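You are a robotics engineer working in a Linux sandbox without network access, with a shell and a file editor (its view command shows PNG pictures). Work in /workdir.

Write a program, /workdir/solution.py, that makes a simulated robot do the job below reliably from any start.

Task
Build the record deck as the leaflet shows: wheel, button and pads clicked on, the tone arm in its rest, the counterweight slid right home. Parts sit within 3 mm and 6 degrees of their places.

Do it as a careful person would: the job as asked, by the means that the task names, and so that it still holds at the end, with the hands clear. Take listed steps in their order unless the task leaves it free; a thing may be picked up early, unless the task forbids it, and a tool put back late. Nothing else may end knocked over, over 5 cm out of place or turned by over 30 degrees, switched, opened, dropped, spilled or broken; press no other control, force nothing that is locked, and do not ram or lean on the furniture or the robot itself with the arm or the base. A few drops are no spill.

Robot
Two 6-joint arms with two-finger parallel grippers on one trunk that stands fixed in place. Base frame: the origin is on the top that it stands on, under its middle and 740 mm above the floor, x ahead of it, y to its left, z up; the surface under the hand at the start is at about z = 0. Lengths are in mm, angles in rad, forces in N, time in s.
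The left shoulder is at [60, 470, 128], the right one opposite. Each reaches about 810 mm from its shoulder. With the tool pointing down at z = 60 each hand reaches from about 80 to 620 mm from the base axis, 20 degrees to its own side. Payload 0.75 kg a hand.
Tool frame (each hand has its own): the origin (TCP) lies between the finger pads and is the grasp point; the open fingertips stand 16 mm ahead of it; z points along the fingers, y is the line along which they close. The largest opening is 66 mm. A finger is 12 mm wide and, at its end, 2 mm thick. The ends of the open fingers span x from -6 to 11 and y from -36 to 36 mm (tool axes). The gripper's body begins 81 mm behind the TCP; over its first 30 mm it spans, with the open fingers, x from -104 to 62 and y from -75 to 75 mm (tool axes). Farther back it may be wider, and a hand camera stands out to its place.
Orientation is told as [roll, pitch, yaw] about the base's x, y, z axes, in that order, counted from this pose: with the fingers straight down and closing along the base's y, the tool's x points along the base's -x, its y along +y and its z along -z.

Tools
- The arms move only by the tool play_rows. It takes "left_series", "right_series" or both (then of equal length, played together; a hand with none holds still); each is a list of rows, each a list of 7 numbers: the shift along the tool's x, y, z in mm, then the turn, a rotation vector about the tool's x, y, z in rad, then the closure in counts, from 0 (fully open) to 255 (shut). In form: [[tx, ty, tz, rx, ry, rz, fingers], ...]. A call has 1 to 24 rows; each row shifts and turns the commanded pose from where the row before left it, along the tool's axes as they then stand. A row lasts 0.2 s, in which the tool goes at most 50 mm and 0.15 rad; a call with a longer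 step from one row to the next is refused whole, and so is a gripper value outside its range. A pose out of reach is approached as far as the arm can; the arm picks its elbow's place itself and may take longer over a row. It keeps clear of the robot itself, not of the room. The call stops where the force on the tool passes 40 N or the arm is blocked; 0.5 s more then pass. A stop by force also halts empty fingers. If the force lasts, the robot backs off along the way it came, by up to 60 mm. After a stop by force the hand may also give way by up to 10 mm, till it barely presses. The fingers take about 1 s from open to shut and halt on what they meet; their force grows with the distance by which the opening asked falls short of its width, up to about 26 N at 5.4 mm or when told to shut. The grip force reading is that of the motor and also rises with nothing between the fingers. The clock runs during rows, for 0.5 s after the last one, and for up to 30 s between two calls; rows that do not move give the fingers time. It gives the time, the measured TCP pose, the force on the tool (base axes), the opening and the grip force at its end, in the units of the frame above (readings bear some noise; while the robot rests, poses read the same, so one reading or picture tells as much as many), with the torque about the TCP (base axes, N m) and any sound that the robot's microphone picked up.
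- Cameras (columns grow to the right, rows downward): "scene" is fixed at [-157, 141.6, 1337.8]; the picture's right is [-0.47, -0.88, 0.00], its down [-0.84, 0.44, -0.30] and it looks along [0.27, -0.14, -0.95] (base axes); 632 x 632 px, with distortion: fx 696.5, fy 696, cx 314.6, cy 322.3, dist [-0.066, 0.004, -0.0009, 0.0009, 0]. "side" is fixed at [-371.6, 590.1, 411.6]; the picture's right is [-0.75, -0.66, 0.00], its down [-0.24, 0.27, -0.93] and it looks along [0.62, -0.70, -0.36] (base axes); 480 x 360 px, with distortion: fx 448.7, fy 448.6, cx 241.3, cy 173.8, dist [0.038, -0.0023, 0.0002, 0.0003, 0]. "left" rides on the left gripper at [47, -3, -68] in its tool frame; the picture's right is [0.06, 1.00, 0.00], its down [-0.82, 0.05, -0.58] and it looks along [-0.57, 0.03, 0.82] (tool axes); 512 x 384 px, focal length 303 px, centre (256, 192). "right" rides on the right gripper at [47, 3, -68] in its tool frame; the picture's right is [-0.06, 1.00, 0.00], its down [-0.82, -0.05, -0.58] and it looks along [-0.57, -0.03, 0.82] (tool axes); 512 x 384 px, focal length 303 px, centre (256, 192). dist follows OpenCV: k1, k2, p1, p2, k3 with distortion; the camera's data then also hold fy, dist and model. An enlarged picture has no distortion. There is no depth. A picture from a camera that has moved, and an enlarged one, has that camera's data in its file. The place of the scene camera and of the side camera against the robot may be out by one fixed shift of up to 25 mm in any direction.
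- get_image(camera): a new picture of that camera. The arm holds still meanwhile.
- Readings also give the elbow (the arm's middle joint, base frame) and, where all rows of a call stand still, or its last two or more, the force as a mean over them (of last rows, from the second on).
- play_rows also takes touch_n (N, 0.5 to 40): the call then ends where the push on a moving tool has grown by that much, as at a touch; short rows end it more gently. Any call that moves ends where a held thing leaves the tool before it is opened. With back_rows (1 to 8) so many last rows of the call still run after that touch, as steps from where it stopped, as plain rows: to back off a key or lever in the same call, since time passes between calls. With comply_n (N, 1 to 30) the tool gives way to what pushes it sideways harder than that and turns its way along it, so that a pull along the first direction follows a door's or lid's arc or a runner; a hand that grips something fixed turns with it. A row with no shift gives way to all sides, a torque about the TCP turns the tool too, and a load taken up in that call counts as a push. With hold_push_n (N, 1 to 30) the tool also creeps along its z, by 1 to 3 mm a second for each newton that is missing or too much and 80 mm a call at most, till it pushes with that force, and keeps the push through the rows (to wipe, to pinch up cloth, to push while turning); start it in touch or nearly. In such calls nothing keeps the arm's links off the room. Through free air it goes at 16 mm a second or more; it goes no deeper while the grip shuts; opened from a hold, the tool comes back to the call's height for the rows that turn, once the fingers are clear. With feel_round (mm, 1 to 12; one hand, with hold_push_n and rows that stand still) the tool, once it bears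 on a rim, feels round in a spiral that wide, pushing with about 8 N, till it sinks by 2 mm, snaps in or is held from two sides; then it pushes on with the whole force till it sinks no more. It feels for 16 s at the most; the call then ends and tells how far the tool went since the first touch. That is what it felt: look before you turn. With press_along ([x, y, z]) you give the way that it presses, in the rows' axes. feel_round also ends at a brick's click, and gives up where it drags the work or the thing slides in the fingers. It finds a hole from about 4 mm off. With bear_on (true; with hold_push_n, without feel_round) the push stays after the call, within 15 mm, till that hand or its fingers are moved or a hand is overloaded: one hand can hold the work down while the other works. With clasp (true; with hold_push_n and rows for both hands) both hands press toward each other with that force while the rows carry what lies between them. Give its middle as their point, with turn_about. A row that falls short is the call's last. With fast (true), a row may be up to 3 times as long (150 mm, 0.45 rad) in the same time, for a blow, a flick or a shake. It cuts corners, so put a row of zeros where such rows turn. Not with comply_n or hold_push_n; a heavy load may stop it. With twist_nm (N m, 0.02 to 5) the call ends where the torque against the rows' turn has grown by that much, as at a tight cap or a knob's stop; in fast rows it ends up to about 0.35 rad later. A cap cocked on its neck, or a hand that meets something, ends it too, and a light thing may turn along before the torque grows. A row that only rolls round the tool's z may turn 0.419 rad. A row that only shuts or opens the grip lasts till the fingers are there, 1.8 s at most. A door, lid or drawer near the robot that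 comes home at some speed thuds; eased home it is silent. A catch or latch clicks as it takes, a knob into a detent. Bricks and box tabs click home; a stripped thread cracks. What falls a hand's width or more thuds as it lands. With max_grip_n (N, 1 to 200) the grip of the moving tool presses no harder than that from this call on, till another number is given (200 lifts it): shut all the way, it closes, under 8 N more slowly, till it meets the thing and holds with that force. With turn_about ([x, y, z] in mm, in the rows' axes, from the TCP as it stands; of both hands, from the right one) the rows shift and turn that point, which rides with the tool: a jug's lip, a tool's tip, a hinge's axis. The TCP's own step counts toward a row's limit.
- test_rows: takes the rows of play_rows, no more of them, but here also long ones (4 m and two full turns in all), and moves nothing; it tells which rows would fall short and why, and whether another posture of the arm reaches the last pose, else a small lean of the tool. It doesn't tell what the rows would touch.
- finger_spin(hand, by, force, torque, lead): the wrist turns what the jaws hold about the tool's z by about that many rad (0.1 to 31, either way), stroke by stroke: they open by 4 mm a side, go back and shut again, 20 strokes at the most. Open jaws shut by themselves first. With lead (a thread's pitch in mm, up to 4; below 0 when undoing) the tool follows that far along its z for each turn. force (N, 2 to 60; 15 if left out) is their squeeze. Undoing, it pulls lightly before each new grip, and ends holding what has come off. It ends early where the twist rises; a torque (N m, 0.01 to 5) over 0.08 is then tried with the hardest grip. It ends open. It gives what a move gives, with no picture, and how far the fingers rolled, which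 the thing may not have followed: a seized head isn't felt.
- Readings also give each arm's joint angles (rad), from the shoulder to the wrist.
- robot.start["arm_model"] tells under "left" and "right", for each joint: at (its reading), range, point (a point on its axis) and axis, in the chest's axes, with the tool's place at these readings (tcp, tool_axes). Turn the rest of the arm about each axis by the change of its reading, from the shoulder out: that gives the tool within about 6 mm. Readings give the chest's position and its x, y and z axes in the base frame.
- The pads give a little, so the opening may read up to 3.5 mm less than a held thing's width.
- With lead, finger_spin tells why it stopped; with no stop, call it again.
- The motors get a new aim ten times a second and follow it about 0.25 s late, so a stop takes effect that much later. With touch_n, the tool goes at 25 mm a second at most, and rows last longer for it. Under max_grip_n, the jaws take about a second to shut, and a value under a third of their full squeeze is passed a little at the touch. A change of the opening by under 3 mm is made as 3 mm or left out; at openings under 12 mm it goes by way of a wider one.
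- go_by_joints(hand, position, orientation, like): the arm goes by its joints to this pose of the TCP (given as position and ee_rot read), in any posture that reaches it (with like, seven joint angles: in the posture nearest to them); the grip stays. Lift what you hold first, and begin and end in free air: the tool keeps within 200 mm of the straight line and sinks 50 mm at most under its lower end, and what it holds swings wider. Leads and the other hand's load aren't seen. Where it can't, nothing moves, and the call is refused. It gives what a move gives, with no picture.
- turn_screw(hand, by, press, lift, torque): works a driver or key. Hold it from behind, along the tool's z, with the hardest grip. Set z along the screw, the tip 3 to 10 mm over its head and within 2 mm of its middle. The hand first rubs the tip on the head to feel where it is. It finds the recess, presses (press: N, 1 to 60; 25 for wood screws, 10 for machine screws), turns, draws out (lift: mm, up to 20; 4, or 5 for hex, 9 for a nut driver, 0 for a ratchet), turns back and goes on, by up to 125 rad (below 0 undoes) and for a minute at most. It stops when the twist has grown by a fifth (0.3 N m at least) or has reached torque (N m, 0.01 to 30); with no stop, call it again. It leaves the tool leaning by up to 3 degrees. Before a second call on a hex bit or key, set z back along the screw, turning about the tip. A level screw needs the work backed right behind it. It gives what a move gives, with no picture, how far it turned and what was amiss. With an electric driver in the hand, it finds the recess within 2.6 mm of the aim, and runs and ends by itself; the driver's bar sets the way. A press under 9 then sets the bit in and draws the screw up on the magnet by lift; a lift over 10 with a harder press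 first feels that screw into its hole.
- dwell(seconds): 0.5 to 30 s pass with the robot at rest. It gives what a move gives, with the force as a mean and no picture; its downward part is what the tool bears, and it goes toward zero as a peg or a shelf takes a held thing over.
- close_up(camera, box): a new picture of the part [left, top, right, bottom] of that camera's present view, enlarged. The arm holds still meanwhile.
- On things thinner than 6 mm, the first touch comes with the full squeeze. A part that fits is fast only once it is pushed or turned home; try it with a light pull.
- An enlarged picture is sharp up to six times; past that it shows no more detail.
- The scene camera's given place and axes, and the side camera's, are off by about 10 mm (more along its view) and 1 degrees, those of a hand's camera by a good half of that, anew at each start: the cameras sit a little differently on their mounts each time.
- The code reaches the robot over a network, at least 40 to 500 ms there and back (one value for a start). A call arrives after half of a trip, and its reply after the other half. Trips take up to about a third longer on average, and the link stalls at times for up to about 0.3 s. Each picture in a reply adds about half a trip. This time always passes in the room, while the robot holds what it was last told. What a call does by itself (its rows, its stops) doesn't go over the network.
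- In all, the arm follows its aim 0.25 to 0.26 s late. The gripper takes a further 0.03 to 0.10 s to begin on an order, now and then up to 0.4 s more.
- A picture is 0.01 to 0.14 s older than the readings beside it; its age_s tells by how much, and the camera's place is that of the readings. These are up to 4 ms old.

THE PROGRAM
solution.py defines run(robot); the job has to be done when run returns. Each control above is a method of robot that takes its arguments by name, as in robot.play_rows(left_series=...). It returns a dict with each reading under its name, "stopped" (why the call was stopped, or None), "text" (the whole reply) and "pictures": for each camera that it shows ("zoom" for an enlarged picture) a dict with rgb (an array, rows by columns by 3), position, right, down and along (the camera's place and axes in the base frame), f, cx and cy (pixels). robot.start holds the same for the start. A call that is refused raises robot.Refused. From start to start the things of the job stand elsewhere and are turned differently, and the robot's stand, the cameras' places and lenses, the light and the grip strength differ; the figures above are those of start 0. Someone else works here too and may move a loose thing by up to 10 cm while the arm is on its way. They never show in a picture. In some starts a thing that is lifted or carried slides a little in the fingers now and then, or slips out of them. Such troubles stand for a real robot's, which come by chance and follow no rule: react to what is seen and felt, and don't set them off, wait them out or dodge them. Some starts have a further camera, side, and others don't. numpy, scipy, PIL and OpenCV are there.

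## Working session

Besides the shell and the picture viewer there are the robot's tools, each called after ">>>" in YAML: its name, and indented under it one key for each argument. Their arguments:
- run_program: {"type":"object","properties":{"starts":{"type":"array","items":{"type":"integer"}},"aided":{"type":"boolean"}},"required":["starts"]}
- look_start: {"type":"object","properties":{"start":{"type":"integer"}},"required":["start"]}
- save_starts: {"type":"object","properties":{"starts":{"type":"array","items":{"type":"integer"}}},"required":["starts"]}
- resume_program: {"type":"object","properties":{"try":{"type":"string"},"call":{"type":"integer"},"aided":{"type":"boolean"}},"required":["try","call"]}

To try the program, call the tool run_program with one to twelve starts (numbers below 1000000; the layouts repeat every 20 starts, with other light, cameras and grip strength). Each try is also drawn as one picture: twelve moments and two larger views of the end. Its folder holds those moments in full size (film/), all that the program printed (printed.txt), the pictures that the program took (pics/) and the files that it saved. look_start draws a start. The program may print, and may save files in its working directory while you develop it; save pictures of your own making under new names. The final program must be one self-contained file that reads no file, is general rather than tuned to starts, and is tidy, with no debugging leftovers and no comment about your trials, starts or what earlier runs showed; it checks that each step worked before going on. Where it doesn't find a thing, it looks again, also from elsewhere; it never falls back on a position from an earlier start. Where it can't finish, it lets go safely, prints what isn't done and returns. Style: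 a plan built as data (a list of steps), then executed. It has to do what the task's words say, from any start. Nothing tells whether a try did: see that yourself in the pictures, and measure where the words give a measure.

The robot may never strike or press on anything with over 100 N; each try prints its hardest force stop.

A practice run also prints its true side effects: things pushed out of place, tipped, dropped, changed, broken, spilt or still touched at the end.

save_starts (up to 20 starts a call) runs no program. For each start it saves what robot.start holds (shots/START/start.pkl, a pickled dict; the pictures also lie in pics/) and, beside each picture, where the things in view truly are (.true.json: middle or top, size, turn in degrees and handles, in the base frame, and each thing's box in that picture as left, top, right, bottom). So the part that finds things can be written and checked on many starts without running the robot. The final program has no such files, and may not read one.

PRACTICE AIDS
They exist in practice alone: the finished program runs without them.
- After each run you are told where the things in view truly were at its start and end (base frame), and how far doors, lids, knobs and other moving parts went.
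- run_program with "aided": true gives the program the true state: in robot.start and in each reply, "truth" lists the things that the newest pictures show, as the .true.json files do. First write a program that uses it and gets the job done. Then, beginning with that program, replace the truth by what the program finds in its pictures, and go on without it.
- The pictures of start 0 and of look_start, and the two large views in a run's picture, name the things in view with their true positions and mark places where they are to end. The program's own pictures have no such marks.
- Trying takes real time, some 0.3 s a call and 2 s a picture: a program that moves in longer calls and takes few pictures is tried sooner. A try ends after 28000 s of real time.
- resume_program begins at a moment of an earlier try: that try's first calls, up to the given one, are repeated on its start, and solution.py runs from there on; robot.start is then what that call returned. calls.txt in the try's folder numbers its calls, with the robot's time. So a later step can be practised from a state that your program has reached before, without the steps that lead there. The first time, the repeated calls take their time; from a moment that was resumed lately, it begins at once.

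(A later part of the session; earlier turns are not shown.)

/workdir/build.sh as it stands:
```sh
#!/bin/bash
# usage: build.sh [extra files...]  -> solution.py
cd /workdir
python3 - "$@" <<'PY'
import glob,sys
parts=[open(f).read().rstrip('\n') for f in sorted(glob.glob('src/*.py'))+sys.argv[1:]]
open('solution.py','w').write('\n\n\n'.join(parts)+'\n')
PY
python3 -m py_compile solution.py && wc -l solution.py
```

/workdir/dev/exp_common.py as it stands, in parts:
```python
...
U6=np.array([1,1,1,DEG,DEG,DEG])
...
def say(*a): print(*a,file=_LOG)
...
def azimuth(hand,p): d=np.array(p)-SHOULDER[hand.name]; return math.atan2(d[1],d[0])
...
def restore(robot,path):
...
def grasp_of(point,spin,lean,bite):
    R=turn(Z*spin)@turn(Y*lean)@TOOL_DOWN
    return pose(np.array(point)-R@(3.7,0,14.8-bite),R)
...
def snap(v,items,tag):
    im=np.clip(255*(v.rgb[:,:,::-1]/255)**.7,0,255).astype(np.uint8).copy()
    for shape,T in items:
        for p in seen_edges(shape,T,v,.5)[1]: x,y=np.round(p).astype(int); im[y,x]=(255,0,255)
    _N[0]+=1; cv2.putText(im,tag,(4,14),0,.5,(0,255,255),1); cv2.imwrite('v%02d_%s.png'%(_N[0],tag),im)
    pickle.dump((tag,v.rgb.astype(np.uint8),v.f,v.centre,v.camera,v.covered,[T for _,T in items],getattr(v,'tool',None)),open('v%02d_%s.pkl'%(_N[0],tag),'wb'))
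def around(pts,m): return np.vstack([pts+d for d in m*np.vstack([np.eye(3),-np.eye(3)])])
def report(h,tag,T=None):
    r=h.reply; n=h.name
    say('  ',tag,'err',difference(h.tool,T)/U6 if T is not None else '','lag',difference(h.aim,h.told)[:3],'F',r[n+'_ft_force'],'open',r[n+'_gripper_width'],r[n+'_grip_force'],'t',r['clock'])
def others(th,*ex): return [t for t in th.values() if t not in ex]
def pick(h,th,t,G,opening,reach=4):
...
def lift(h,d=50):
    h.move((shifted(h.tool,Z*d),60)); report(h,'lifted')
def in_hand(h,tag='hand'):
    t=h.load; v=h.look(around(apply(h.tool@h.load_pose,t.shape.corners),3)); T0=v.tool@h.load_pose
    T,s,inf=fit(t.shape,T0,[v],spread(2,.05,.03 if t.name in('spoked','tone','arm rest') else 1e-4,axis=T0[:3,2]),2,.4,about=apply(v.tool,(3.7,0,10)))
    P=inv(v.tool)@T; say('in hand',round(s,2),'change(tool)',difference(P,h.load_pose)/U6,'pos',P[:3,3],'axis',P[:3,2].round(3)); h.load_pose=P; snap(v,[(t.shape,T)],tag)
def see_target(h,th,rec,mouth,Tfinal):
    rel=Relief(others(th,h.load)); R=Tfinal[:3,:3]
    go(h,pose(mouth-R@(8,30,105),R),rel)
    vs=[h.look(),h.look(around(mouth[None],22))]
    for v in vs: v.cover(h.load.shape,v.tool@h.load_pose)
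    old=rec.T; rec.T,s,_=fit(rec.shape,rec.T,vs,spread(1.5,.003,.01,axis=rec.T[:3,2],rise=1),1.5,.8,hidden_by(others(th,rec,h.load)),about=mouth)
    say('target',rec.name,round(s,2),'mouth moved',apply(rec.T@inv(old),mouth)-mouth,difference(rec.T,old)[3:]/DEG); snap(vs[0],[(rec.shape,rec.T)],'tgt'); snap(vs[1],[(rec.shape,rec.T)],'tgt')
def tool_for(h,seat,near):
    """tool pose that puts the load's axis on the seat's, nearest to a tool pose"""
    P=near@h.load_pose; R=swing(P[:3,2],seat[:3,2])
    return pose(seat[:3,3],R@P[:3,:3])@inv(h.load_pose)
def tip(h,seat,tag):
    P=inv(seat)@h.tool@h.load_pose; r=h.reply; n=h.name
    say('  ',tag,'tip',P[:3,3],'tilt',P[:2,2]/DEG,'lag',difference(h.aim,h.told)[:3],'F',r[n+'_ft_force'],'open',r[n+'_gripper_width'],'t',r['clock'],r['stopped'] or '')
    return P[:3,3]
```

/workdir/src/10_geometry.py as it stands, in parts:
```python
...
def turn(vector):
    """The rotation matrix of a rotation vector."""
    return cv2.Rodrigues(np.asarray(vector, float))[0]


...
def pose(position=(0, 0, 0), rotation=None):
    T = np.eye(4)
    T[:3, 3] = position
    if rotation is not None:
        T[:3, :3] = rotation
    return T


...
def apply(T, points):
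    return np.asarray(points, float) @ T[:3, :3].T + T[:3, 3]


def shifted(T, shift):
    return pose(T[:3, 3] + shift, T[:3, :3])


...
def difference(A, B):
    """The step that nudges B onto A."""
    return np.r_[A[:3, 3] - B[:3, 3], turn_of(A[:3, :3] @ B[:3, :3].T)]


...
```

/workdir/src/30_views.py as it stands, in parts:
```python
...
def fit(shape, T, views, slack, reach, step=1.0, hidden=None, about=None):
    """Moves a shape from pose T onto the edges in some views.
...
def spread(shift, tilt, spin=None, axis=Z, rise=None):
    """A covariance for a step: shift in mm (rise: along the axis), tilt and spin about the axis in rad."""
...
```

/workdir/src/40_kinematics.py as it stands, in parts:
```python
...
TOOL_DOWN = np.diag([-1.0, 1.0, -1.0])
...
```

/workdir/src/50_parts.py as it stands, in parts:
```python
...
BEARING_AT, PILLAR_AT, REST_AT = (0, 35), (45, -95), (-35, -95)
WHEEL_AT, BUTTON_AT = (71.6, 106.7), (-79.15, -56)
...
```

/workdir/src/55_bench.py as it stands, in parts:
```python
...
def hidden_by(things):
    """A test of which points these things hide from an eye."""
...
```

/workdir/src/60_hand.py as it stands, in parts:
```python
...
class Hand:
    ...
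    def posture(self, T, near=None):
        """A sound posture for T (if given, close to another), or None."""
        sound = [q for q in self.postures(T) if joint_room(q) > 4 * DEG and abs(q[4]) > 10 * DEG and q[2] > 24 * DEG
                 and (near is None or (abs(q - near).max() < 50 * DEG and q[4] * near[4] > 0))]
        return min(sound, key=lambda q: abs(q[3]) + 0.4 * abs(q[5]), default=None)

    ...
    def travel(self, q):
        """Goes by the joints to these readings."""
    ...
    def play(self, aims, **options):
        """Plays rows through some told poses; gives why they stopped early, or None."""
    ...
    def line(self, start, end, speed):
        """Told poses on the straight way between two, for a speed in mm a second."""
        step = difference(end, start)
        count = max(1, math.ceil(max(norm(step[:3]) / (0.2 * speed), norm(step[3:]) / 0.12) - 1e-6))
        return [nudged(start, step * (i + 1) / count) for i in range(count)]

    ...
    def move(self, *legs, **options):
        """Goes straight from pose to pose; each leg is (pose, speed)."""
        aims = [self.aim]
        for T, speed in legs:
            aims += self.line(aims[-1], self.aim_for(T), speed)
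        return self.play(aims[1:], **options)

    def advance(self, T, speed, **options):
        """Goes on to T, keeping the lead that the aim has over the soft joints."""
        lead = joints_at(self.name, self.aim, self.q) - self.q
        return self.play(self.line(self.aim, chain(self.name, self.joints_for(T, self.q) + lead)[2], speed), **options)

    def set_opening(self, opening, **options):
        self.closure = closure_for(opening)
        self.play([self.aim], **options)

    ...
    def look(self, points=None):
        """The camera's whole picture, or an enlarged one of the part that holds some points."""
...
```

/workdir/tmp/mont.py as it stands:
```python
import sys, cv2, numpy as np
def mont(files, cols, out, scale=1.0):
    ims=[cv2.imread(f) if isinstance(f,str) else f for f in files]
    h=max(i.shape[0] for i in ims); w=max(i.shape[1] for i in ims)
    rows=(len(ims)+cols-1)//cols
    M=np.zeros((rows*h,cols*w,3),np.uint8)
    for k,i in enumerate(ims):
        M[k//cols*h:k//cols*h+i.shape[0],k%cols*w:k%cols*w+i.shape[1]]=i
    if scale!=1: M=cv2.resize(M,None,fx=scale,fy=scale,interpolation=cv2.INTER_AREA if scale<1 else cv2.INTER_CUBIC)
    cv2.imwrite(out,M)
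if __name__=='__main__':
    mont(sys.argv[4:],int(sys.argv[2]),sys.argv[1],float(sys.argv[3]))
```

```bash
cd /workdir && cat dev/exp_common.py dev/exp1.py dev/exp2.py
```

```text
import pickle, time, os, sys, traceback
np.set_printoptions(precision=2,suppress=True,linewidth=200)
U6=np.array([1,1,1,DEG,DEG,DEG])
_LOG=open('log.txt','w',buffering=1)
def say(*a): print(*a,file=_LOG)
class Spy:
    def __init__(s,robot): s.r=robot; s.start=robot.start; s.Refused=robot.Refused; s.n=0; s.log=[]; s.loud=False
    def __getattr__(s,name):
        f=getattr(s.r,name)
        def call(**kw):
            s.n+=1; r=f(**kw)
            s.log.append((name,kw,{k:v for k,v in r.items() if k not in('pictures',)}))
            if s.loud and name not in('get_image','close_up'): say('   #',s.n,name,{k:v for k,v in kw.items() if 'series' not in k and k not in('like','position','orientation')},'|',' '.join(l for l in r['text'].split('\n') if not l.startswith(('left_','right_','chest','clock')))[:500])
            return r
        return call
def view_pose(hand,target,yaw,lean,dist):
    R=turn(Z*yaw)@turn(-Y*lean)@TOOL_DOWN; C=R@hand.told_mount[:3,:4]
    return pose(np.array(target)-C[:,2]*dist-C[:,3],R)
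def azimuth(hand,p): d=np.array(p)-SHOULDER[hand.name]; return math.atan2(d[1],d[0])
PARK={'left':pose((330,560,260),TOOL_DOWN),'right':pose((330,-560,260),TOOL_DOWN)}
def fixtures(P):
    return [Thing('post',Shape(turned((32,600))),pose()),Thing('leaflet',Shape(*[block((194+16*k,-270,0),(386,270,44*(k+1))) for k in range(6)]),shifted(P,-Z*38))]+[Thing('base',Shape(turned((105,25),(70,90))),pose(SHOULDER[n]*(1,1,0))) for n in SHOULDER]
def go(hand,T,relief):
    q=hand.posture(T)
    ok=q is not None and hand.transit(q,relief)
    if not ok: say('cannot go',hand.name,T[:3,3],q)
    return ok
def fit_fingers(hand,v):
    keep=v.covered; v.covered=0*keep; sh=finger_ends(hand.opening); best=[]
    for d in(-6,0,6):
        F=slide(sh,shifted(v.tool,v.camera[:3,2]*d),v,10,0.7); best.append(fit(sh,F,[v],spread(4,.015),2.5,0.5))
    v.covered=keep
    return max(best,key=lambda b:b[1])
def calibrate(hands,plinth):
    cal=Calibration(hands,plinth); relief=Relief(fixtures(plinth)+[Thing('all',Shape(block((-200,-480,0),(290,480,85))),shifted(plinth,-Z*38))])
    for h in hands: go(h,PARK[h.name],relief)
    for h in hands:
        side=1 if h.name=='left' else -1
        for k,(off,yaw,lean,dist) in enumerate((((0,30),0,0,280),((-10,60),50,-5,250),((0,30),-50,0,260),((10,-30),0,25,300),((0,90),20,-15,260),((0,-40),-10,5,250))):
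            tgt=apply(plinth,(off[0],off[1]*side,0)); T=view_pose(h,tgt,azimuth(h,tgt)+yaw*DEG,lean*DEG,dist)
            if not go(h,T,relief): continue
            v=h.look()
            if k in(0,4):
                F,s,inf=fit_fingers(h,v)
                cal.add(h,v,F,inf,spread(.2,1.5*DEG),True); say('fingers',round(s,2),difference(F,v.tool)/U6)
                if k==0: cal.solve(); v.tool=h.tool_at(v.q); v.camera=v.tool@h.mount(); v.covered*=0; v.cover(fingers(h.opening),v.tool)
            P=slide(PLINTH,cal.plinth,v,45,3); P,s,inf=fit(PLINTH,P,[v],spread(15,.06),10,2); P,s,inf=fit(PLINTH,P,[v],spread(15,.06),1.5,1)
            say(h.name,k,round(s,2),difference(P,cal.plinth)/U6)
            if s>.25: cal.add(h,v,P,inf,spread(.15,.04*DEG)); m=cal.solve()
        say(m,'\n',h.flaws/np.r_[[DEG]*6,U6,U6],cal.plinth[:3,3],heading(cal.plinth)/DEG)
        go(h,PARK[h.name],relief)
    return cal,relief
def run(robot):
    robot=Spy(robot); t0=time.time()
    try: experiment(robot)
    except Exception: say(traceback.format_exc()); print('FAILED',traceback.format_exc()[-300:])
    pickle.dump(robot.log,open('calls.pkl','wb')); say('calls',robot.n,'real',time.time()-t0)
SH={'bearing':BEARING,'spindle':SPINDLE,'spoked':PLATTER,'pillar':PILLAR,'arm rest':REST,'tone':TONE_ARM,'weight':WEIGHT,'wheel':WHEEL,'button':BUTTON,'pad':PAD}
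def restore(robot,path):
    st=pickle.load(open(path,'rb')); robot.start=dict(robot.start); robot.start['pictures']=pickle.load(open('/workdir/shots/0/start.pkl','rb'))['pictures']
    hands=[Hand(robot,n) for n in('left','right')]
    for h,f,m,a in zip(hands,st['flaws'],st['mounts'],st['aims']): h.flaws,h.told_mount,h.aim=f,m,a
    for h,c in zip(hands,st.get('closures',(0,0))): h.closure=c
    if 'things' in st: return hands,st['things'],st
    p=[t for t in st['truth'] if 'plinth' in t['name']][0]['centre']; W=st['plinth']@inv(pose((p[0],p[1],38)))
    th={'plinth':Thing('plinth',PLINTH,st['plinth'])}
    for i,f in enumerate(fixtures(st['plinth'])): th['fix%d'%i]=f
    for t in st['truth']:
        T=pose(t['centre'][:2]+[t['foot_top_z'][0]],turn(Z*(t['yaw']+90)*DEG))
        if 'board' in t['name']: k='board%d'%(t['centre'][1]>0); th[k]=Thing(k,LEFT_BOARD if t['centre'][1]>0 else RIGHT_BOARD,W@T)
        for k,sh in SH.items():
            if k in t['name']:
                if k=='tone': T=T@pose((54,0,3))
                if k=='weight' or t['tilt']: T=pose(t['centre'],turn(Z*t['yaw']*DEG)@(swing(Z,Y) if k=='weight' else turn(-Y*t['tilt']*DEG)))@pose((0,0,-sh.corners[:,2].max()/2))
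                while k in th: k+='_'
                th[k]=Thing(k,sh,W@T)
    return hands,th,st
def grasp_of(point,spin,lean,bite):
    R=turn(Z*spin)@turn(Y*lean)@TOOL_DOWN
    return pose(np.array(point)-R@(3.7,0,14.8-bite),R)
_N=[0]
def snap(v,items,tag):
    im=np.clip(255*(v.rgb[:,:,::-1]/255)**.7,0,255).astype(np.uint8).copy()
    for shape,T in items:
        for p in seen_edges(shape,T,v,.5)[1]: x,y=np.round(p).astype(int); im[y,x]=(255,0,255)
    _N[0]+=1; cv2.putText(im,tag,(4,14),0,.5,(0,255,255),1); cv2.imwrite('v%02d_%s.png'%(_N[0],tag),im)
    pickle.dump((tag,v.rgb.astype(np.uint8),v.f,v.centre,v.camera,v.covered,[T for _,T in items],getattr(v,'tool',None)),open('v%02d_%s.pkl'%(_N[0],tag),'wb'))
def around(pts,m): return np.vstack([pts+d for d in m*np.vstack([np.eye(3),-np.eye(3)])])
def report(h,tag,T=None):
    r=h.reply; n=h.name
    say('  ',tag,'err',difference(h.tool,T)/U6 if T is not None else '','lag',difference(h.aim,h.told)[:3],'F',r[n+'_ft_force'],'open',r[n+'_gripper_width'],r[n+'_grip_force'],'t',r['clock'])
def others(th,*ex): return [t for t in th.values() if t not in ex]
def pick(h,th,t,G,opening,reach=4):
    rel=Relief(th.values()); h.set_opening(opening)
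    T=t.T@G; go(h,T@pose((0,0,-55)),rel)
    v=h.look(around(t.corners,6)); ax=t.T[:3,2]; old=t.T
    t.T,s,_=fit(t.shape,t.T,[v],spread(3,.01,.03 if t.name in('spoked','tone','arm rest') else 1e-4,axis=ax,rise=1.5),reach,.6,hidden_by(others(th,t)))
    say('seen',t.name,round(s,2),difference(t.T,old)/U6); snap(v,[(t.shape,t.T)],'see')
    T=t.T@G; h.move((T@pose((0,0,-16)),60)); report(h,'pre',T@pose((0,0,-16)))
    h.advance(T,30); report(h,'at',T)
    h.set_opening(0); report(h,'shut',T)
    h.load,h.load_pose=t,inv(h.tool)@t.T
def lift(h,d=50):
    h.move((shifted(h.tool,Z*d),60)); report(h,'lifted')
def in_hand(h,tag='hand'):
    t=h.load; v=h.look(around(apply(h.tool@h.load_pose,t.shape.corners),3)); T0=v.tool@h.load_pose
    T,s,inf=fit(t.shape,T0,[v],spread(2,.05,.03 if t.name in('spoked','tone','arm rest') else 1e-4,axis=T0[:3,2]),2,.4,about=apply(v.tool,(3.7,0,10)))
    P=inv(v.tool)@T; say('in hand',round(s,2),'change(tool)',difference(P,h.load_pose)/U6,'pos',P[:3,3],'axis',P[:3,2].round(3)); h.load_pose=P; snap(v,[(t.shape,T)],tag)
def see_target(h,th,rec,mouth,Tfinal):
    rel=Relief(others(th,h.load)); R=Tfinal[:3,:3]
    go(h,pose(mouth-R@(8,30,105),R),rel)
    vs=[h.look(),h.look(around(mouth[None],22))]
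    for v in vs: v.cover(h.load.shape,v.tool@h.load_pose)
    old=rec.T; rec.T,s,_=fit(rec.shape,rec.T,vs,spread(1.5,.003,.01,axis=rec.T[:3,2],rise=1),1.5,.8,hidden_by(others(th,rec,h.load)),about=mouth)
    say('target',rec.name,round(s,2),'mouth moved',apply(rec.T@inv(old),mouth)-mouth,difference(rec.T,old)[3:]/DEG); snap(vs[0],[(rec.shape,rec.T)],'tgt'); snap(vs[1],[(rec.shape,rec.T)],'tgt')
def tool_for(h,seat,near):
    """tool pose that puts the load's axis on the seat's, nearest to a tool pose"""
    P=near@h.load_pose; R=swing(P[:3,2],seat[:3,2])
    return pose(seat[:3,3],R@P[:3,:3])@inv(h.load_pose)
def tip(h,seat,tag):
    P=inv(seat)@h.tool@h.load_pose; r=h.reply; n=h.name
    say('  ',tag,'tip',P[:3,3],'tilt',P[:2,2]/DEG,'lag',difference(h.aim,h.told)[:3],'F',r[n+'_ft_force'],'open',r[n+'_gripper_width'],'t',r['clock'],r['stopped'] or '')
    return P[:3,3]
def experiment(robot):
    tr={t['name']:t for t in robot.start['truth']}; hands=[Hand(robot,n) for n in('left','right')]
    cal,relief=calibrate(hands,pose([*tr['record deck plinth']['centre'][:2],DECK_HEIGHT]))
    say('CALIBRATED at call',robot.n)
    views=[]
    state=dict(views=views,flaws=[h.flaws for h in hands],mounts=[h.told_mount for h in hands],plinth=cal.plinth,truth=robot.start['truth'],aims=[h.aim for h in hands],call=robot.n)
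    for h,sg in zip(hands,(1,-1)):
        c=cal.plinth[:3,3]+[30,280*sg,-30]
        for off,yaw,lean in(((0,0),0,-25),((40,0),0,5),((-40,0),-40*sg,-10),((0,0),60*-sg,0)):
            if not go(h,view_pose(h,c+[*off,0],yaw*DEG,lean*DEG,290),relief): continue
            v=h.look(); views.append((h.name,v.rgb.astype(np.uint8),v.f,v.centre,v.camera,v.covered))
            for dx in(-70,70):
                v=h.look(c+[dx,0,0]+np.array([[-70,-100,0],[70,100,0],[-70,100,0],[70,-100,0]])*.8); views.append((h.name,v.rgb.astype(np.uint8),v.f,v.centre,v.camera,v.covered))
        go(h,PARK[h.name],relief)
    pickle.dump(state,open('state.pkl','wb'))
def experiment(robot):
    hands,th,st=restore(robot,'/workdir/runs/011_start0/state.pkl'); L,h=hands
    t=th['button']; az=azimuth(h,t.T[:3,3]); t.T=pose(t.T[:3,3])
    robot.loud=True
    for tipz in(13.5,9,4):
        pick(h,th,t,grasp_of((0,0,tipz),az,0,0),44)
        if tipz>5: h.set_opening(44); h.load=None; lift(h,30)
    lift(h); in_hand(h)
    pl=th['plinth']; S=pose((*BUTTON_AT,2.6)); seat=pl.T@S
    near=pose((0,0,0),turn(Z*azimuth(h,seat[:3,3]))@TOOL_DOWN)
    see_target(h,th,pl,apply(seat,(0,0,11)),tool_for(h,seat,near)); seat=pl.T@S
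    in_hand(h); T=tool_for(h,seat,near)
    h.move((shifted(T,Z*50),60),(shifted(T,Z*26),40)); tip(h,seat,'hover')
    h.advance(shifted(T,Z*16),25); tip(h,seat,'near')
    for z in(8,3,0,-3,-6,-9):
        h.play(h.line(h.aim,shifted(h.aim,-Z*(8 if z==8 else 5 if z==3 else 3)),20)); tip(h,seat,'down%d'%z)
    in_hand(h)
    h.set_opening(40); tip(h,seat,'open'); h.load=None
    h.move((shifted(T,Z*45),60))
    v=h.look(around(apply(seat,t.shape.corners),8)); T,s,_=fit(t.shape,seat,[v],spread(.3,.01,1e-4,rise=5),4,.5); say('final',s,difference(T,seat)/U6); snap(v,[(t.shape,T)],'done')
```

```bash
cd /workdir && cat dev/lib.py && ls runs/012_start0 shots/0 shots/0/pics && python3 -c "
import json;d=json.load(open('shots/0/pics/'+[f for f in __import__('os').listdir('shots/0/pics') if 'scene' in f and 'true' in f][0]));print(json.dumps(d)[:4500])"; cat runs/012_start0/log.txt | cut -c1-260
```

```text
import glob, json, os, sys, pickle, time
import numpy as np, cv2
np.set_printoptions(precision=3,suppress=True,linewidth=170)
for _f in sorted(glob.glob('/workdir/src/*.py')):
    exec(compile(open(_f).read(),_f,'exec'))
sys.path.insert(0,'/workdir/tmp')
from mont import mont
def loadpic(path):
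    path=path[:-4] if path.endswith('.png') else path
    d=json.load(open(path+'.json')); d={k:(np.array(v) if isinstance(v,list) else v) for k,v in d.items()}
    d['rgb']=cv2.imread(path+'.png')[:,:,::-1].copy(); return d
def draw(view,items,scale=1,step=0.5):
    im=np.clip(view.rgb[:,:,::-1],0,255).astype(np.uint8).copy()
    if scale!=1: im=cv2.resize(im,None,fx=scale,fy=scale,interpolation=cv2.INTER_CUBIC)
    for it in items:
        shape,T=it[:2]; col=it[2] if len(it)>2 else (255,0,255)
        _,px,_=seen_edges(shape,T,view,step)
        for p in px:
            x,y=np.round((p+.5)*scale-.5).astype(int); im[y,x]=col
    return im
def darkmask(view):
    g=cv2.GaussianBlur(view.rgb.max(2),(0,0),1.5)<45
    n,l,st,_=cv2.connectedComponentsWithStats(g.astype(np.uint8))
    m=np.isin(l,[i for i in range(1,n) if st[i,4]>4000]).astype(np.uint8)
    view.covered=cv2.dilate(m,np.ones((15,15),np.uint8))
def shape_fit(make,par,free,items,iters=6,step=0.7,width=3.0,slack=None,verbose=True,hidden=None):
    """items: list of [view(s),T]; jointly fits shape parameters and poses. make(par)->Shape"""
    par=dict(par); slack=spread(20,0.2) if slack is None else slack; st=np.linalg.inv(slack)
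    T0=[i[1].copy() for i in items]
    for it in range(iters):
        H=np.eye(len(free))*1.0; g=np.zeros(len(free)); keepers=[]; res=[]
        for item,Ta in zip(items,T0):
            st=np.linalg.inv(item[2] if len(item)>2 else slack)
            views,T=item[:2]; views=views if isinstance(views,list) else [views]
            A=st.copy(); B=np.zeros((6,len(free))); a=-st@difference(T,Ta)
            for view in views:
                eye=apply(inv(T),view.eye); ex=getattr(view,'extra',{})
                sh=make({**par,**ex}); others=[make({**par,**ex,k:par[k]+0.02}) for k in free]
                def raw(s):
                    ps=[x.outline(eye,step) for x in s.solids]; return [np.vstack(p) for p in zip(*ps)]
                P,Tn=raw(sh); seen=~sh.hides(P,eye)&(sh.depth(P)<0.06); P,Tn=P[seen],Tn[seen]
                W=apply(T,P); px,nn,keep=view.trace(W,Tn@T[:3,:3].T); P,Tn,W,px,nn=P[keep],Tn[keep],W[keep],px[keep],nn[keep]
                if len(P)<5: continue
                rows=edge_rows(view,W,nn,T[:3,3]); cols=[]
                from scipy.spatial import cKDTree
                for o in others:
                    Q,_=raw(o); _,ix=cKDTree(Q).query(P); d=Q[ix]-P; d-=Tn*(d*Tn).sum(1)[:,None]
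                    d[np.linalg.norm(d,axis=1)>0.06]=0
                    cols.append((rows[:,:3]*(d@T[:3,:3].T)).sum(1)/0.02)
                C=np.array(cols).T
                wd=width*(2 if it<iters//3 else 1)
                pl,sg=edge_peaks(view,px,nn,1.5*wd); w=sg*np.exp(-.5*(pl/(wd*.45))**2); tg=(w*pl).sum(1)/(w.sum(1)+1e-9); tr=w.max(1)/(w.max(1)+.25)
                A+=rows.T@(rows*tr[:,None]); B+=rows.T@(C*tr[:,None]); a+=rows.T@(tr*tg); H+=C.T@(C*tr[:,None]); g+=C.T@(tr*tg); res.append((tr*tg**2).sum()/tr.sum())
            Ai=np.linalg.inv(A); H-=B.T@Ai@B; g-=B.T@Ai@a; keepers.append((Ai,B,a))
        d=np.linalg.solve(H,g)
        for k,x in zip(free,d): par[k]+=x
        for item,(Ai,B,a) in zip(items,keepers): item[1]=nudged(item[1],Ai@(a-B@d))
    if verbose:
        sd=np.sqrt(np.diag(np.linalg.inv(H)))
        print('rms px',np.sqrt(np.mean(res)).round(3),' '.join(f'{k}={par[k]:.2f}({s:.2f})' for k,s in zip(free,sd)))
    return par

def weight_torques(hand, q):
    places, axes, T = chain(hand, q)
    middles = places + (np.vstack([places[1:], T[:3, 3]]) - places) * np.array([[0, 0.7, 0.5, 0.5, 0.5, -0.3]]).T
    weights = np.array([0, 0.8, 0.33, 0.4, 0.12, 0.55]) * 9.81e-3
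    levers = np.array([weights[j:] @ (middles[j:] - places[j]) for j in range(6)])
    return axes[:, 1] * levers[:, 0] - axes[:, 0] * levers[:, 1]
U6=np.array([1,1,1,DEG,DEG,DEG])
def mkview(rec):
    name,rgb,f,c,cam,cov=rec[:6]
    v=View(dict(rgb=rgb,f=f,cx=c[0]+.5,cy=c[1]+.5,position=cam[:3,3],right=cam[:3,0],down=cam[:3,1],along=cam[:3,2])); v.covered=cov; v.name=name; return v
def truth_frame(state):
    p=[t for t in state['truth'] if 'plinth' in t['name']][0]['centre']
    return state['plinth']@inv(pose((p[0],p[1],38)))
def ortho(v,T,z,half=(160,130),s=3):
    a,b=np.meshgrid(np.arange(half[0]*s,-half[0]*s,-1)/s,np.arange(half[1]*s,-half[1]*s,-1)/s,indexing='ij')
    P=apply(T,np.stack([a,b,0*a+z],-1)); im=cv2.remap(v.rgb[:,:,::-1].astype(np.uint8),v.pixels(P).astype(np.float32),None,cv2.INTER_CUBIC)
    for k in range(-200,201,20):
        for j in range(-200,201,20): cv2.circle(im,((half[1]-j)*s,(half[0]-k)*s),2 if k%100 or j%100 else 4,(255,0,0),-1)
    return im
runs/012_start0:
calls.pkl
calls.txt
film
film.png
log.txt
pics
printed.txt
solution.py
v01_see.pkl
v01_see.png
v02_see.pkl
v02_see.png
v03_see.pkl
v03_see.png
v04_hand.pkl
v04_hand.png
v05_tgt.pkl
v05_tgt.png
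v06_tgt.pkl
v06_tgt.png
v07_hand.pkl
v07_hand.png
v08_hand.pkl
v08_hand.png
v09_done.pkl
v09_done.png

shots/0:
pics
start.pkl

shots/0/pics:
000_left.json
000_left.png
000_left.true.json
000_right.json
000_right.png
000_right.true.json
000_scene.json
000_scene.png
000_scene.true.json
000_side.json
000_side.png
000_side.true.json
{"time_s": 0.0, "things": [{"name": "brass bearing", "centre": [186.0, -220.0, 24.0], "size": [24.0, 23.0, 31.0], "yaw": -107.0, "tilt": 0, "foot_top_z": [8.0, 39.0], "box": [384, 281, 397, 296]}, {"name": "platter spindle", "centre": [419.0, -274.0, 45.0], "size": [20.0, 20.0, 73.0], "yaw": -104.0, "tilt": 0, "foot_top_z": [8.0, 81.0], "box": [351, 172, 362, 192]}, {"name": "spoked platter", "centre": [340.0, 250.0, 31.0], "size": [176.0, 176.0, 21.0], "yaw": -90.0, "tilt": 0, "foot_top_z": [20.0, 41.0], "box": [98, 290, 188, 372]}, {"name": "arm pillar", "centre": [434.0, -340.0, 44.0], "size": [24.0, 24.0, 72.0], "yaw": 39.0, "tilt": 0, "foot_top_z": [8.0, 80.0], "box": [374, 153, 386, 174]}, {"name": "arm rest", "centre": [395.0, -235.0, 44.0], "size": [17.0, 16.0, 72.0], "yaw": -90.0, "tilt": 0, "foot_top_z": [8.0, 80.0], "box": [341, 187, 351, 207]}, {"name": "silver tone arm", "centre": [306.0, -375.0, 30.0], "size": [22.0, 176.0, 23.0], "yaw": -90.0, "tilt": 0, "foot_top_z": [19.0, 42.0], "box": [403, 173, 452, 244]}, {"name": "counterweight", "centre": [357.0, -269.0, 19.0], "size": [22.0, 12.0, 22.0], "yaw": 109.0, "tilt": 0, "foot_top_z": [8.0, 30.0], "box": [362, 206, 374, 218]}, {"name": "drive wheel", "centre": [131.0, -294.0, 12.0], "size": [23.0, 23.0, 30.0], "yaw": 165.0, "tilt": 90, "foot_top_z": [0.0, 23.0], "box": [428, 290, 441, 306]}, {"name": "cream start button", "centre": [322.0, -310.0, 17.0], "size": [26.0, 26.0, 17.0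], "yaw": -84.0, "tilt": 0, "foot_top_z": [8.0, 25.0], "box": [388, 211, 401, 225]}, {"name": "red record pad", "centre": [151.0, 316.0, 10.0], "size": [22.0, 22.0, 12.0], "yaw": 73.0, "tilt": 28, "foot_top_z": [-2.0, 22.0], "box": [149, 428, 160, 441]}, {"name": "red record pad", "centre": [42.0, 289.0, 6.0], "size": [22.0, 22.0, 12.0], "yaw": -117.0, "tilt": 0, "foot_top_z": [0.0, 12.0], "box": [186, 473, 199, 486]}, {"name": "red record pad", "centre": [204.0, 147.0, 14.0], "size": [22.0, 22.0, 12.0], "yaw": -2.0, "tilt": 0, "foot_top_z": [8.0, 20.0], "box": [216, 363, 227, 375]}, {"name": "record deck plinth", "centre": [270.0, -30.0, 26.0], "size": [270.0, 200.0, 52.0], "yaw": -90.0, "tilt": 0, "foot_top_z": [0.0, 52.0], "box": [202, 226, 370, 373]}, {"name": "leaflet", "centre": [562.0, 11.0, 133.0], "size": [420.0, 193.0, 265.0], "yaw": -90.0, "tilt": 0, "foot_top_z": [0.0, 265.0], "box": [61, 57, 314, 277]}, {"name": "parts board", "centre": [300.0, -310.0, 17.0], "size": [220.0, 280.0, 34.0], "yaw": -90.0, "tilt": 0, "foot_top_z": [0.0, 34.0], "box": [320, 154, 480, 309]}, {"name": "parts board", "centre": [300.0, 250.0, 14.0], "size": [220.0, 280.0, 28.0], "yaw": -90.0, "tilt": 0, "foot_top_z": [0.0, 28.0], "box": [76, 282, 235, 442]}]}
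   # 1 play_rows {} | right joints allow a turn about the tool's z of: [3.316, -2.618]
   # 2 go_by_joints {'hand': 'right'} | 
seen button 0.74 [-0.87  0.43 -0.91  0.15  0.07  0.  ]
   # 4 play_rows {} | right joints allow a turn about the tool's z of: [2.967, -2.967]
   pre err [ 0.56 -1.04  0.78 -0.11  0.2  -0.08] lag [-0.57  1.05 -0.77] F [1.0, -0.4, 2.8] open 44.0 0.0 t 45.8
   # 5 play_rows {} | right joints allow a turn about the tool's z of: [2.967, -2.967]
   at err [ 0.19 -0.51 -0.92 -0.1   0.2   0.03] lag [-0.81  1.55  0.21] F [1.3, 0.3, 3.0] open 44.0 0.0 t 47.0
   # 6 play_rows {} | right joints allow a turn about the tool's z of: [2.967, -2.967]
   shut err [-0.32 -0.1  -1.92  0.05  0.16 -0.08] lag [-0.31  1.15  1.21] F [1.0, -0.7, 8.8] open 24.6 26.1 t 48.2
   # 7 play_rows {} | right joints allow a turn about the tool's z of: [2.967, -2.967]
   # 8 play_rows {} | right joints allow a turn about the tool's z of: [2.967, -2.967]
   lifted err  lag [ 5.33  3.04 12.4 ] F [0.2, 0.3, -2.7] open 43.6 0.0 t 50.8
   # 9 play_rows {} | right joints allow a turn about the tool's z of: [2.967, -2.967]
   # 10 play_rows {} | right joints allow a turn about the tool's z of: [2.967, -2.967]
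   # 11 go_by_joints {'hand': 'right'} | 
seen button 0.67 [ 0.31 -0.3   0.74 -0.16  0.19  0.  ]
   # 13 play_rows {} | right joints allow a turn about the tool's z of: [2.967, -2.967]
   pre err [-0.18 -0.26  0.86 -0.11  0.05 -0.09] lag [ 0.19  0.26 -0.85] F [0.3, -0.8, 1.7] open 43.6 0.0 t 54.9
   # 14 play_rows {} | right joints allow a turn about the tool's z of: [2.967, -2.967]
   at err [ 0.1   0.21 -0.24 -0.11  0.05 -0.09] lag [ 0.06 -0.   -0.59] F [1.4, 0.2, 1.9] open 43.6 0.0 t 56.1
   # 15 play_rows {} | right joints allow a turn about the tool's z of: [2.967, -2.967]
   shut err [ 0.09  0.02 -0.93 -0.14  0.1  -0.08] lag [0.06 0.2  0.11] F [0.6, -0.6, 6.2] open 24.6 25.6 t 57.3
   # 16 play_rows {} | right joints allow a turn about the tool's z of: [2.967, -2.967]
   # 17 play_rows {} | right joints allow a turn about the tool's z of: [2.967, -2.967]
   lifted err  lag [ 5.63  3.34 12.5 ] F [-0.6, 0.1, -3.5] open 43.6 0.1 t 60.7
   # 18 play_rows {} | right joints allow a turn about the tool's z of: [2.967, -2.967]
   # 19 play_rows {} | right joints allow a turn about the tool's z of: [2.967, -2.967]
   # 20 go_by_joints {'hand': 'right'} | 
   # 21 play_rows {} | right joints allow a turn about the tool's z of: [2.967, -2.967]
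seen button 0.68 [ 0.19 -0.45 -0.17 -0.11 -0.04  0.  ]
   # 23 play_rows {} | right joints allow a turn about the tool's z of: [2.967, -2.967]
   pre err [-0.45  0.24  1.05 -0.12  0.28 -0.09] lag [ 0.46 -0.24 -1.02] F [-0.5, -0.5, 1.7] open 43.6 0.1 t 65.8
   # 24 play_rows {} | right joints allow a turn about the tool's z of: [2.967, -2.967]
   at err [ 0.32  0.44  0.11  0.06 -0.21  0.03] lag [ 0.08 -0.72 -1.09] F [0.5, 0.6, 1.8] open 43.6 0.1 t 67.0
   # 25 play_rows {} | right joints allow a turn about the tool's z of: [2.967, -2.967]
   shut err [-0.39 -0.15 -1.57 -0.12  0.08  0.03] lag [ 0.78 -0.12  0.61] F [-0.2, -1.1, 2.0] open 23.6 25.6 t 68.2
   # 26 play_rows {} | right joints allow a turn about the tool's z of: [2.967, -2.967]
   lifted err  lag [ 4.13  3.23 13.  ] F [0.1, 0.4, -4.6] open 23.8 26.1 t 69.8
in hand 0.43 change(tool) [ 0.54 -0.01 -0.18  0.2  -0.08  0.  ] pos [ 3.8  -0.07 17.06] axis [ 0.  0. -1.]
   # 28 go_by_joints {'hand': 'right'} | 
target plinth 0.67 mouth moved [-0.47  0.14  0.08] [-0.04 -0.06  0.11]
in hand 0.63 change(tool) [ 0.03 -0.13 -0.46  0.54 -0.03  0.  ] pos [ 3.83 -0.2  16.6 ] axis [ 0.    0.01 -1.  ]
   # 32 play_rows {} | right joints allow a turn about the tool's z of: [2.967, -2.967]
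   hover tip [ 1.19 -1.91 25.31] tilt [0.09 0.65] lag [-1.21  1.71  0.77] F [0.1, 0.5, 1.5] open 23.6 t 74.4 
   # 33 play_rows {} | right joints allow a turn about the tool's z of: [2.967, -2.967]
   near tip [ 0.23  0.75 16.63] tilt [ 0.09 -0.07] lag [-1.45  0.98  0.17] F [1.5, 1.2, 2.1] open 23.6 t 75.4 
   # 34 play_rows {} | right joints allow a turn about the tool's z of: [2.967, -2.967]
   down8 tip [-0.02  0.58 10.53] tilt [ 0.09 -0.07] lag [-1.25  1.18 -1.73] F [-0.1, -1.2, 14.2] open 23.6 t 76.4 
   # 35 play_rows {} | right joints allow a turn about the tool's z of: [2.967, -2.967]
   down3 tip [ 0.13  0.67 10.48] tilt [-0.07 -0.38] lag [-1.35  1.18 -6.73] F [-1.0, -5.9, 22.0] open 23.6 t 77.4 
   # 36 play_rows {} | right joints allow a turn about the tool's z of: [2.967, -2.967]
   down0 tip [0.25 1.02 9.95] tilt [-0.12 -0.54] lag [-1.45  0.88 -9.23] F [-1.1, -6.1, 23.0] open 23.6 t 78.2 
   # 37 play_rows {} | right joints allow a turn about the tool's z of: [2.967, -2.967]
   down-3 tip [0.48 1.87 8.88] tilt [-0.29 -1.03] lag [ -1.65   0.18 -11.23] F [-1.8, -7.2, 23.1] open 23.6 t 78.9 
   # 38 play_rows {} | right joints allow a turn about the tool's z of: [2.967, -2.967]
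   down-6 tip [0.9  2.55 7.54] tilt [-0.37 -1.3 ] lag [ -2.05  -0.42 -12.93] F [-0.6, -7.0, 21.5] open 23.4 t 79.7 
   # 39 play_rows {} | right joints allow a turn about the tool's z of: [2.967, -2.967]
   down-9 tip [0.99 2.6  4.72] tilt [-0.41 -1.41] lag [ -2.15  -0.42 -13.13] F [-0.6, -6.4, 22.6] open 23.6 t 80.5 
in hand 0.38 change(tool) [ 2.07  0.08 -2.7  -0.17  9.01  0.1 ] pos [ 5.91 -0.12 13.9 ] axis [-0.15  0.01 -0.99]
   # 41 play_rows {} | right joints allow a turn about the tool's z of: [2.967, -2.967]
   open tip [0.43 0.25 7.6 ] tilt [2.48 7.22] lag [ -2.25  -0.12 -13.33] F [-0.4, -1.4, -0.5] open 40.2 t 82.7 
   # 42 play_rows {} | right joints allow a turn about the tool's z of: [2.967, -2.967]
final 0.6284267207364036 [ 0.19 -0.08  3.06 -0.29  0.01 -0.  ]
calls 43 real 47.10081386566162
```

View /workdir/start0/pics/000_scene.png

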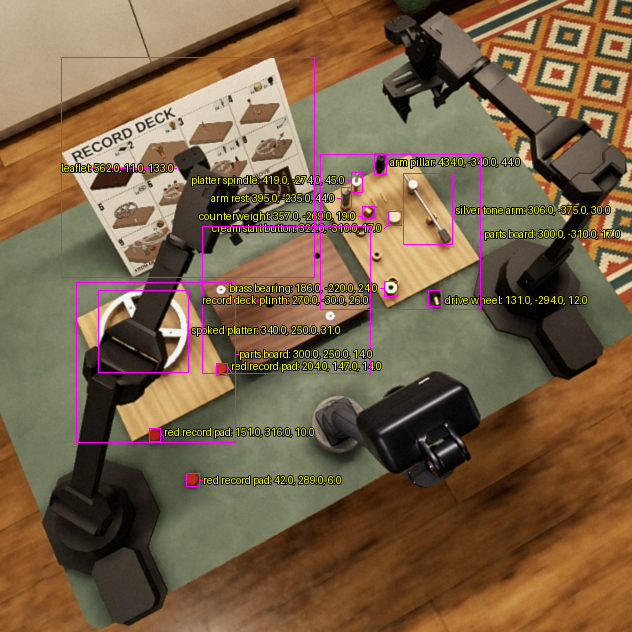

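```bash
cd /workdir && cat > dev/exp3.py <<'EOF'
def experiment(robot):
    hands,th,st=restore(robot,'/workdir/runs/011_start0/state.pkl'); L,h=hands
    robot.loud=True
    jobs=[('bearing','plinth',(*BEARING_AT,-22),22,24,7,44),('spindle','bearing',(0,0,0),31,58,15,24),('button','plinth',(*BUTTON_AT,2.6),11.4,7,10,44),('pillar','plinth',(*PILLAR_AT,-22),22,48,12,36)]
    for name,rec,at,depth,tipz,bite,op in jobs:
        say('=====',name); t=th[name]; az=azimuth(h,t.T[:3,3]); t.T=pose(t.T[:3,3]); rec=th[rec]
        pick(h,th,t,grasp_of((0,0,tipz),az,0,0),op)
        lift(h,60); in_hand(h)
        S=pose(at); seat=rec.T@S
        near=pose((0,0,0),turn(Z*azimuth(h,seat[:3,3]))@TOOL_DOWN)
        see_target(h,th,rec,apply(seat,(0,0,depth)),tool_for(h,seat,near)); seat=rec.T@S
        in_hand(h); T=tool_for(h,seat,near)
        h.move((shifted(T,Z*(depth+38)),60),(shifted(T,Z*(depth+14)),40)); tip(h,seat,'hover')
        h.advance(shifted(T,Z*(depth+3)),25); tip(h,seat,'near')
        h.play([h.aim]*3,hold_push_n=10,feel_round=3); tip(h,seat,'felt')
        in_hand(h); tip(h,seat,'felt')
        h.set_opening(op); tip(h,seat,'open'); h.load=None
        h.play(h.line(h.aim,shifted(h.aim,Z*50),60)); report(h,'up')
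        h.travel(h.posture(shifted(T,Z*55)))
        v=h.look(around(apply(seat,t.shape.corners),8)); t.T,s,_=fit(t.shape,seat,[v],spread(.3,.01,1e-4,rise=5),4,.5,hidden_by(others(th,t))); say('final',s,difference(t.T,seat)/U6); snap(v,[(t.shape,t.T)],'done')
EOF
python3 - <<'EOF'
import re
s=open('/workdir/dev/exp_common.py').read()
s=s.replace("if s.loud and name not in('get_image','close_up'): say('   #',s.n,name,{k:v for k,v in kw.items() if 'series' not in k and k not in('like','position','orientation')},'|',' '.join(l for l in r['text'].split('\\n') if not l.startswith(('left_','right_','chest','clock')))[:500])",
"""extra=' '.join(l for l in r['text'].split('\\n') if not l.startswith(('left_','right_','chest','clock','left joints','right joints'))).strip()
            if s.loud and extra and name not in('get_image','close_up'): say('   #',s.n,name,{k:v for k,v in kw.items() if 'series' not in k and k not in('like','position','orientation')},'|',extra[:500])""")
open('/workdir/dev/exp_common.py','w').write(s)
EOF
./build.sh dev/exp_common.py dev/exp3.py; python3 -c "
import pickle;l=pickle.load(open('/workdir/runs/012_start0/calls.pkl','rb'));print(l[36][2]['text']);print(l[36][2].keys())"
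```

```text
999 solution.py
clock: 78.9
left_position: [324.4, 557.8, 254.4]
left_ee_rot: [-0.019, 0.042, -0.014]
left_ft_force: [0.5, 0.2, -0.1]
left_wrist_torque: [-0.04, 0.03, 0.01]
left_gripper_width: 66.0
left_grip_force: 0.1
left_joint angles: [-0.323, -0.234, 0.0, 1.738, 0.003, 1.684, -0.337]
left_elbow: [48.9, 466.1, 434.1]
right_position: [189.8, -76.9, 65.4]
right_ee_rot: [0.005, -0.035, 1.249]
right_ft_force: [-1.8, -7.2, 23.1]
right_wrist_torque: [-0.47, 0.06, 0.0]
right_gripper_width: 23.6
right_grip_force: 26.0
right_joint angles: [1.25, 0.278, 0.0, 1.761, 0.007, 1.07, -0.005]
right_elbow: [104.0, -338.0, 400.0]
right joints allow a turn about the tool's z of: [2.967, -2.967]
chest position: [-0.0, 0.0, 128.0]
chest axes: [[1.0, 0.0, 0.0001], [0.0, 1.0, -0.0001], [-0.0001, 0.0001, 1.0]]
dict_keys(['stopped', 'text', 'clock', 'left_position', 'left_ee_rot', 'left_ft_force', 'left_wrist_torque', 'left_gripper_width', 'left_grip_force', 'left_joint angles', 'left_elbow', 'right_position', 'right_ee_rot', 'right_ft_force', 'right_wrist_torque', 'right_gripper_width', 'right_grip_force', 'right_joint angles', 'right_elbow', "right joints allow a turn about the tool's z of", 'chest position', 'chest axes'])
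```

>>> resume_program:
  try: "011_start0"
  call: 30
  aided: true

```text
start 0: the program ran to its end; ended at 194 s after 80 calls; force stops 0; side effects: none; picture: runs/013_start0/film.png
truly, at the start (base frame, mm): brass bearing middle [186.0, -220.0, 24.0], turned -107.0 degrees; platter spindle middle [419.0, -274.0, 45.0], turned -104.0 degrees; spoked platter middle [340.0, 250.0, 31.0], turned -90.0 degrees; arm pillar middle [434.0, -340.0, 44.0], turned 39.0 degrees; arm rest middle [395.0, -235.0, 44.0], turned -90.0 degrees; silver tone arm middle [306.0, -375.0, 30.0], turned -90.0 degrees; counterweight middle [357.0, -269.0, 19.0], turned 109.0 degrees; drive wheel middle [131.0, -294.0, 12.0], turned 165.0 degrees; cream start button middle [322.0, -310.0, 17.0], turned -84.0 degrees; red record pad middle [151.0, 316.0, 10.0], turned 73.0 degrees; red record pad middle [42.0, 289.0, 6.0], turned -117.0 degrees; red record pad middle [204.0, 147.0, 14.0], turned -2.0 degrees; record deck plinth middle [270.0, -30.0, 26.0], turned -90.0 degrees; leaflet middle [562.0, 11.0, 133.0], turned -90.0 degrees; parts board middle [300.0, -310.0, 17.0], turned -90.0 degrees; parts board middle [300.0, 250.0, 14.0], turned -90.0 degrees
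truly, at the end (base frame, mm): brass bearing middle [250.0, 15.0, 48.0], turned -153.0 degrees; platter spindle middle [482.0, -353.0, 10.0], turned -134.0 degrees; spoked platter middle [340.0, 250.0, 31.0], turned -90.0 degrees; arm pillar middle [445.0, -392.0, 44.0], turned 29.0 degrees; arm rest middle [425.0, -288.0, 44.0], turned -104.0 degrees; silver tone arm middle [313.0, -405.0, 30.0], turned -100.0 degrees; counterweight middle [380.0, -301.0, 20.0], turned 100.0 degrees; drive wheel middle [131.0, -294.0, 12.0], turned 165.0 degrees; cream start button middle [340.0, -345.0, 17.0], turned -93.0 degrees; red record pad middle [151.0, 316.0, 10.0], turned 73.0 degrees; red record pad middle [42.0, 289.0, 6.0], turned -117.0 degrees; red record pad middle [204.0, 147.0, 14.0], turned -2.0 degrees; record deck plinth middle [267.0, -30.0, 26.0], turned -91.0 degrees; parts board middle [318.0, -340.0, 17.0], turned -100.0 degrees; leaflet middle [562.0, 11.0, 133.0], turned -90.0 degrees; parts board middle [300.0, 250.0, 14.0], turned -90.0 degrees
```

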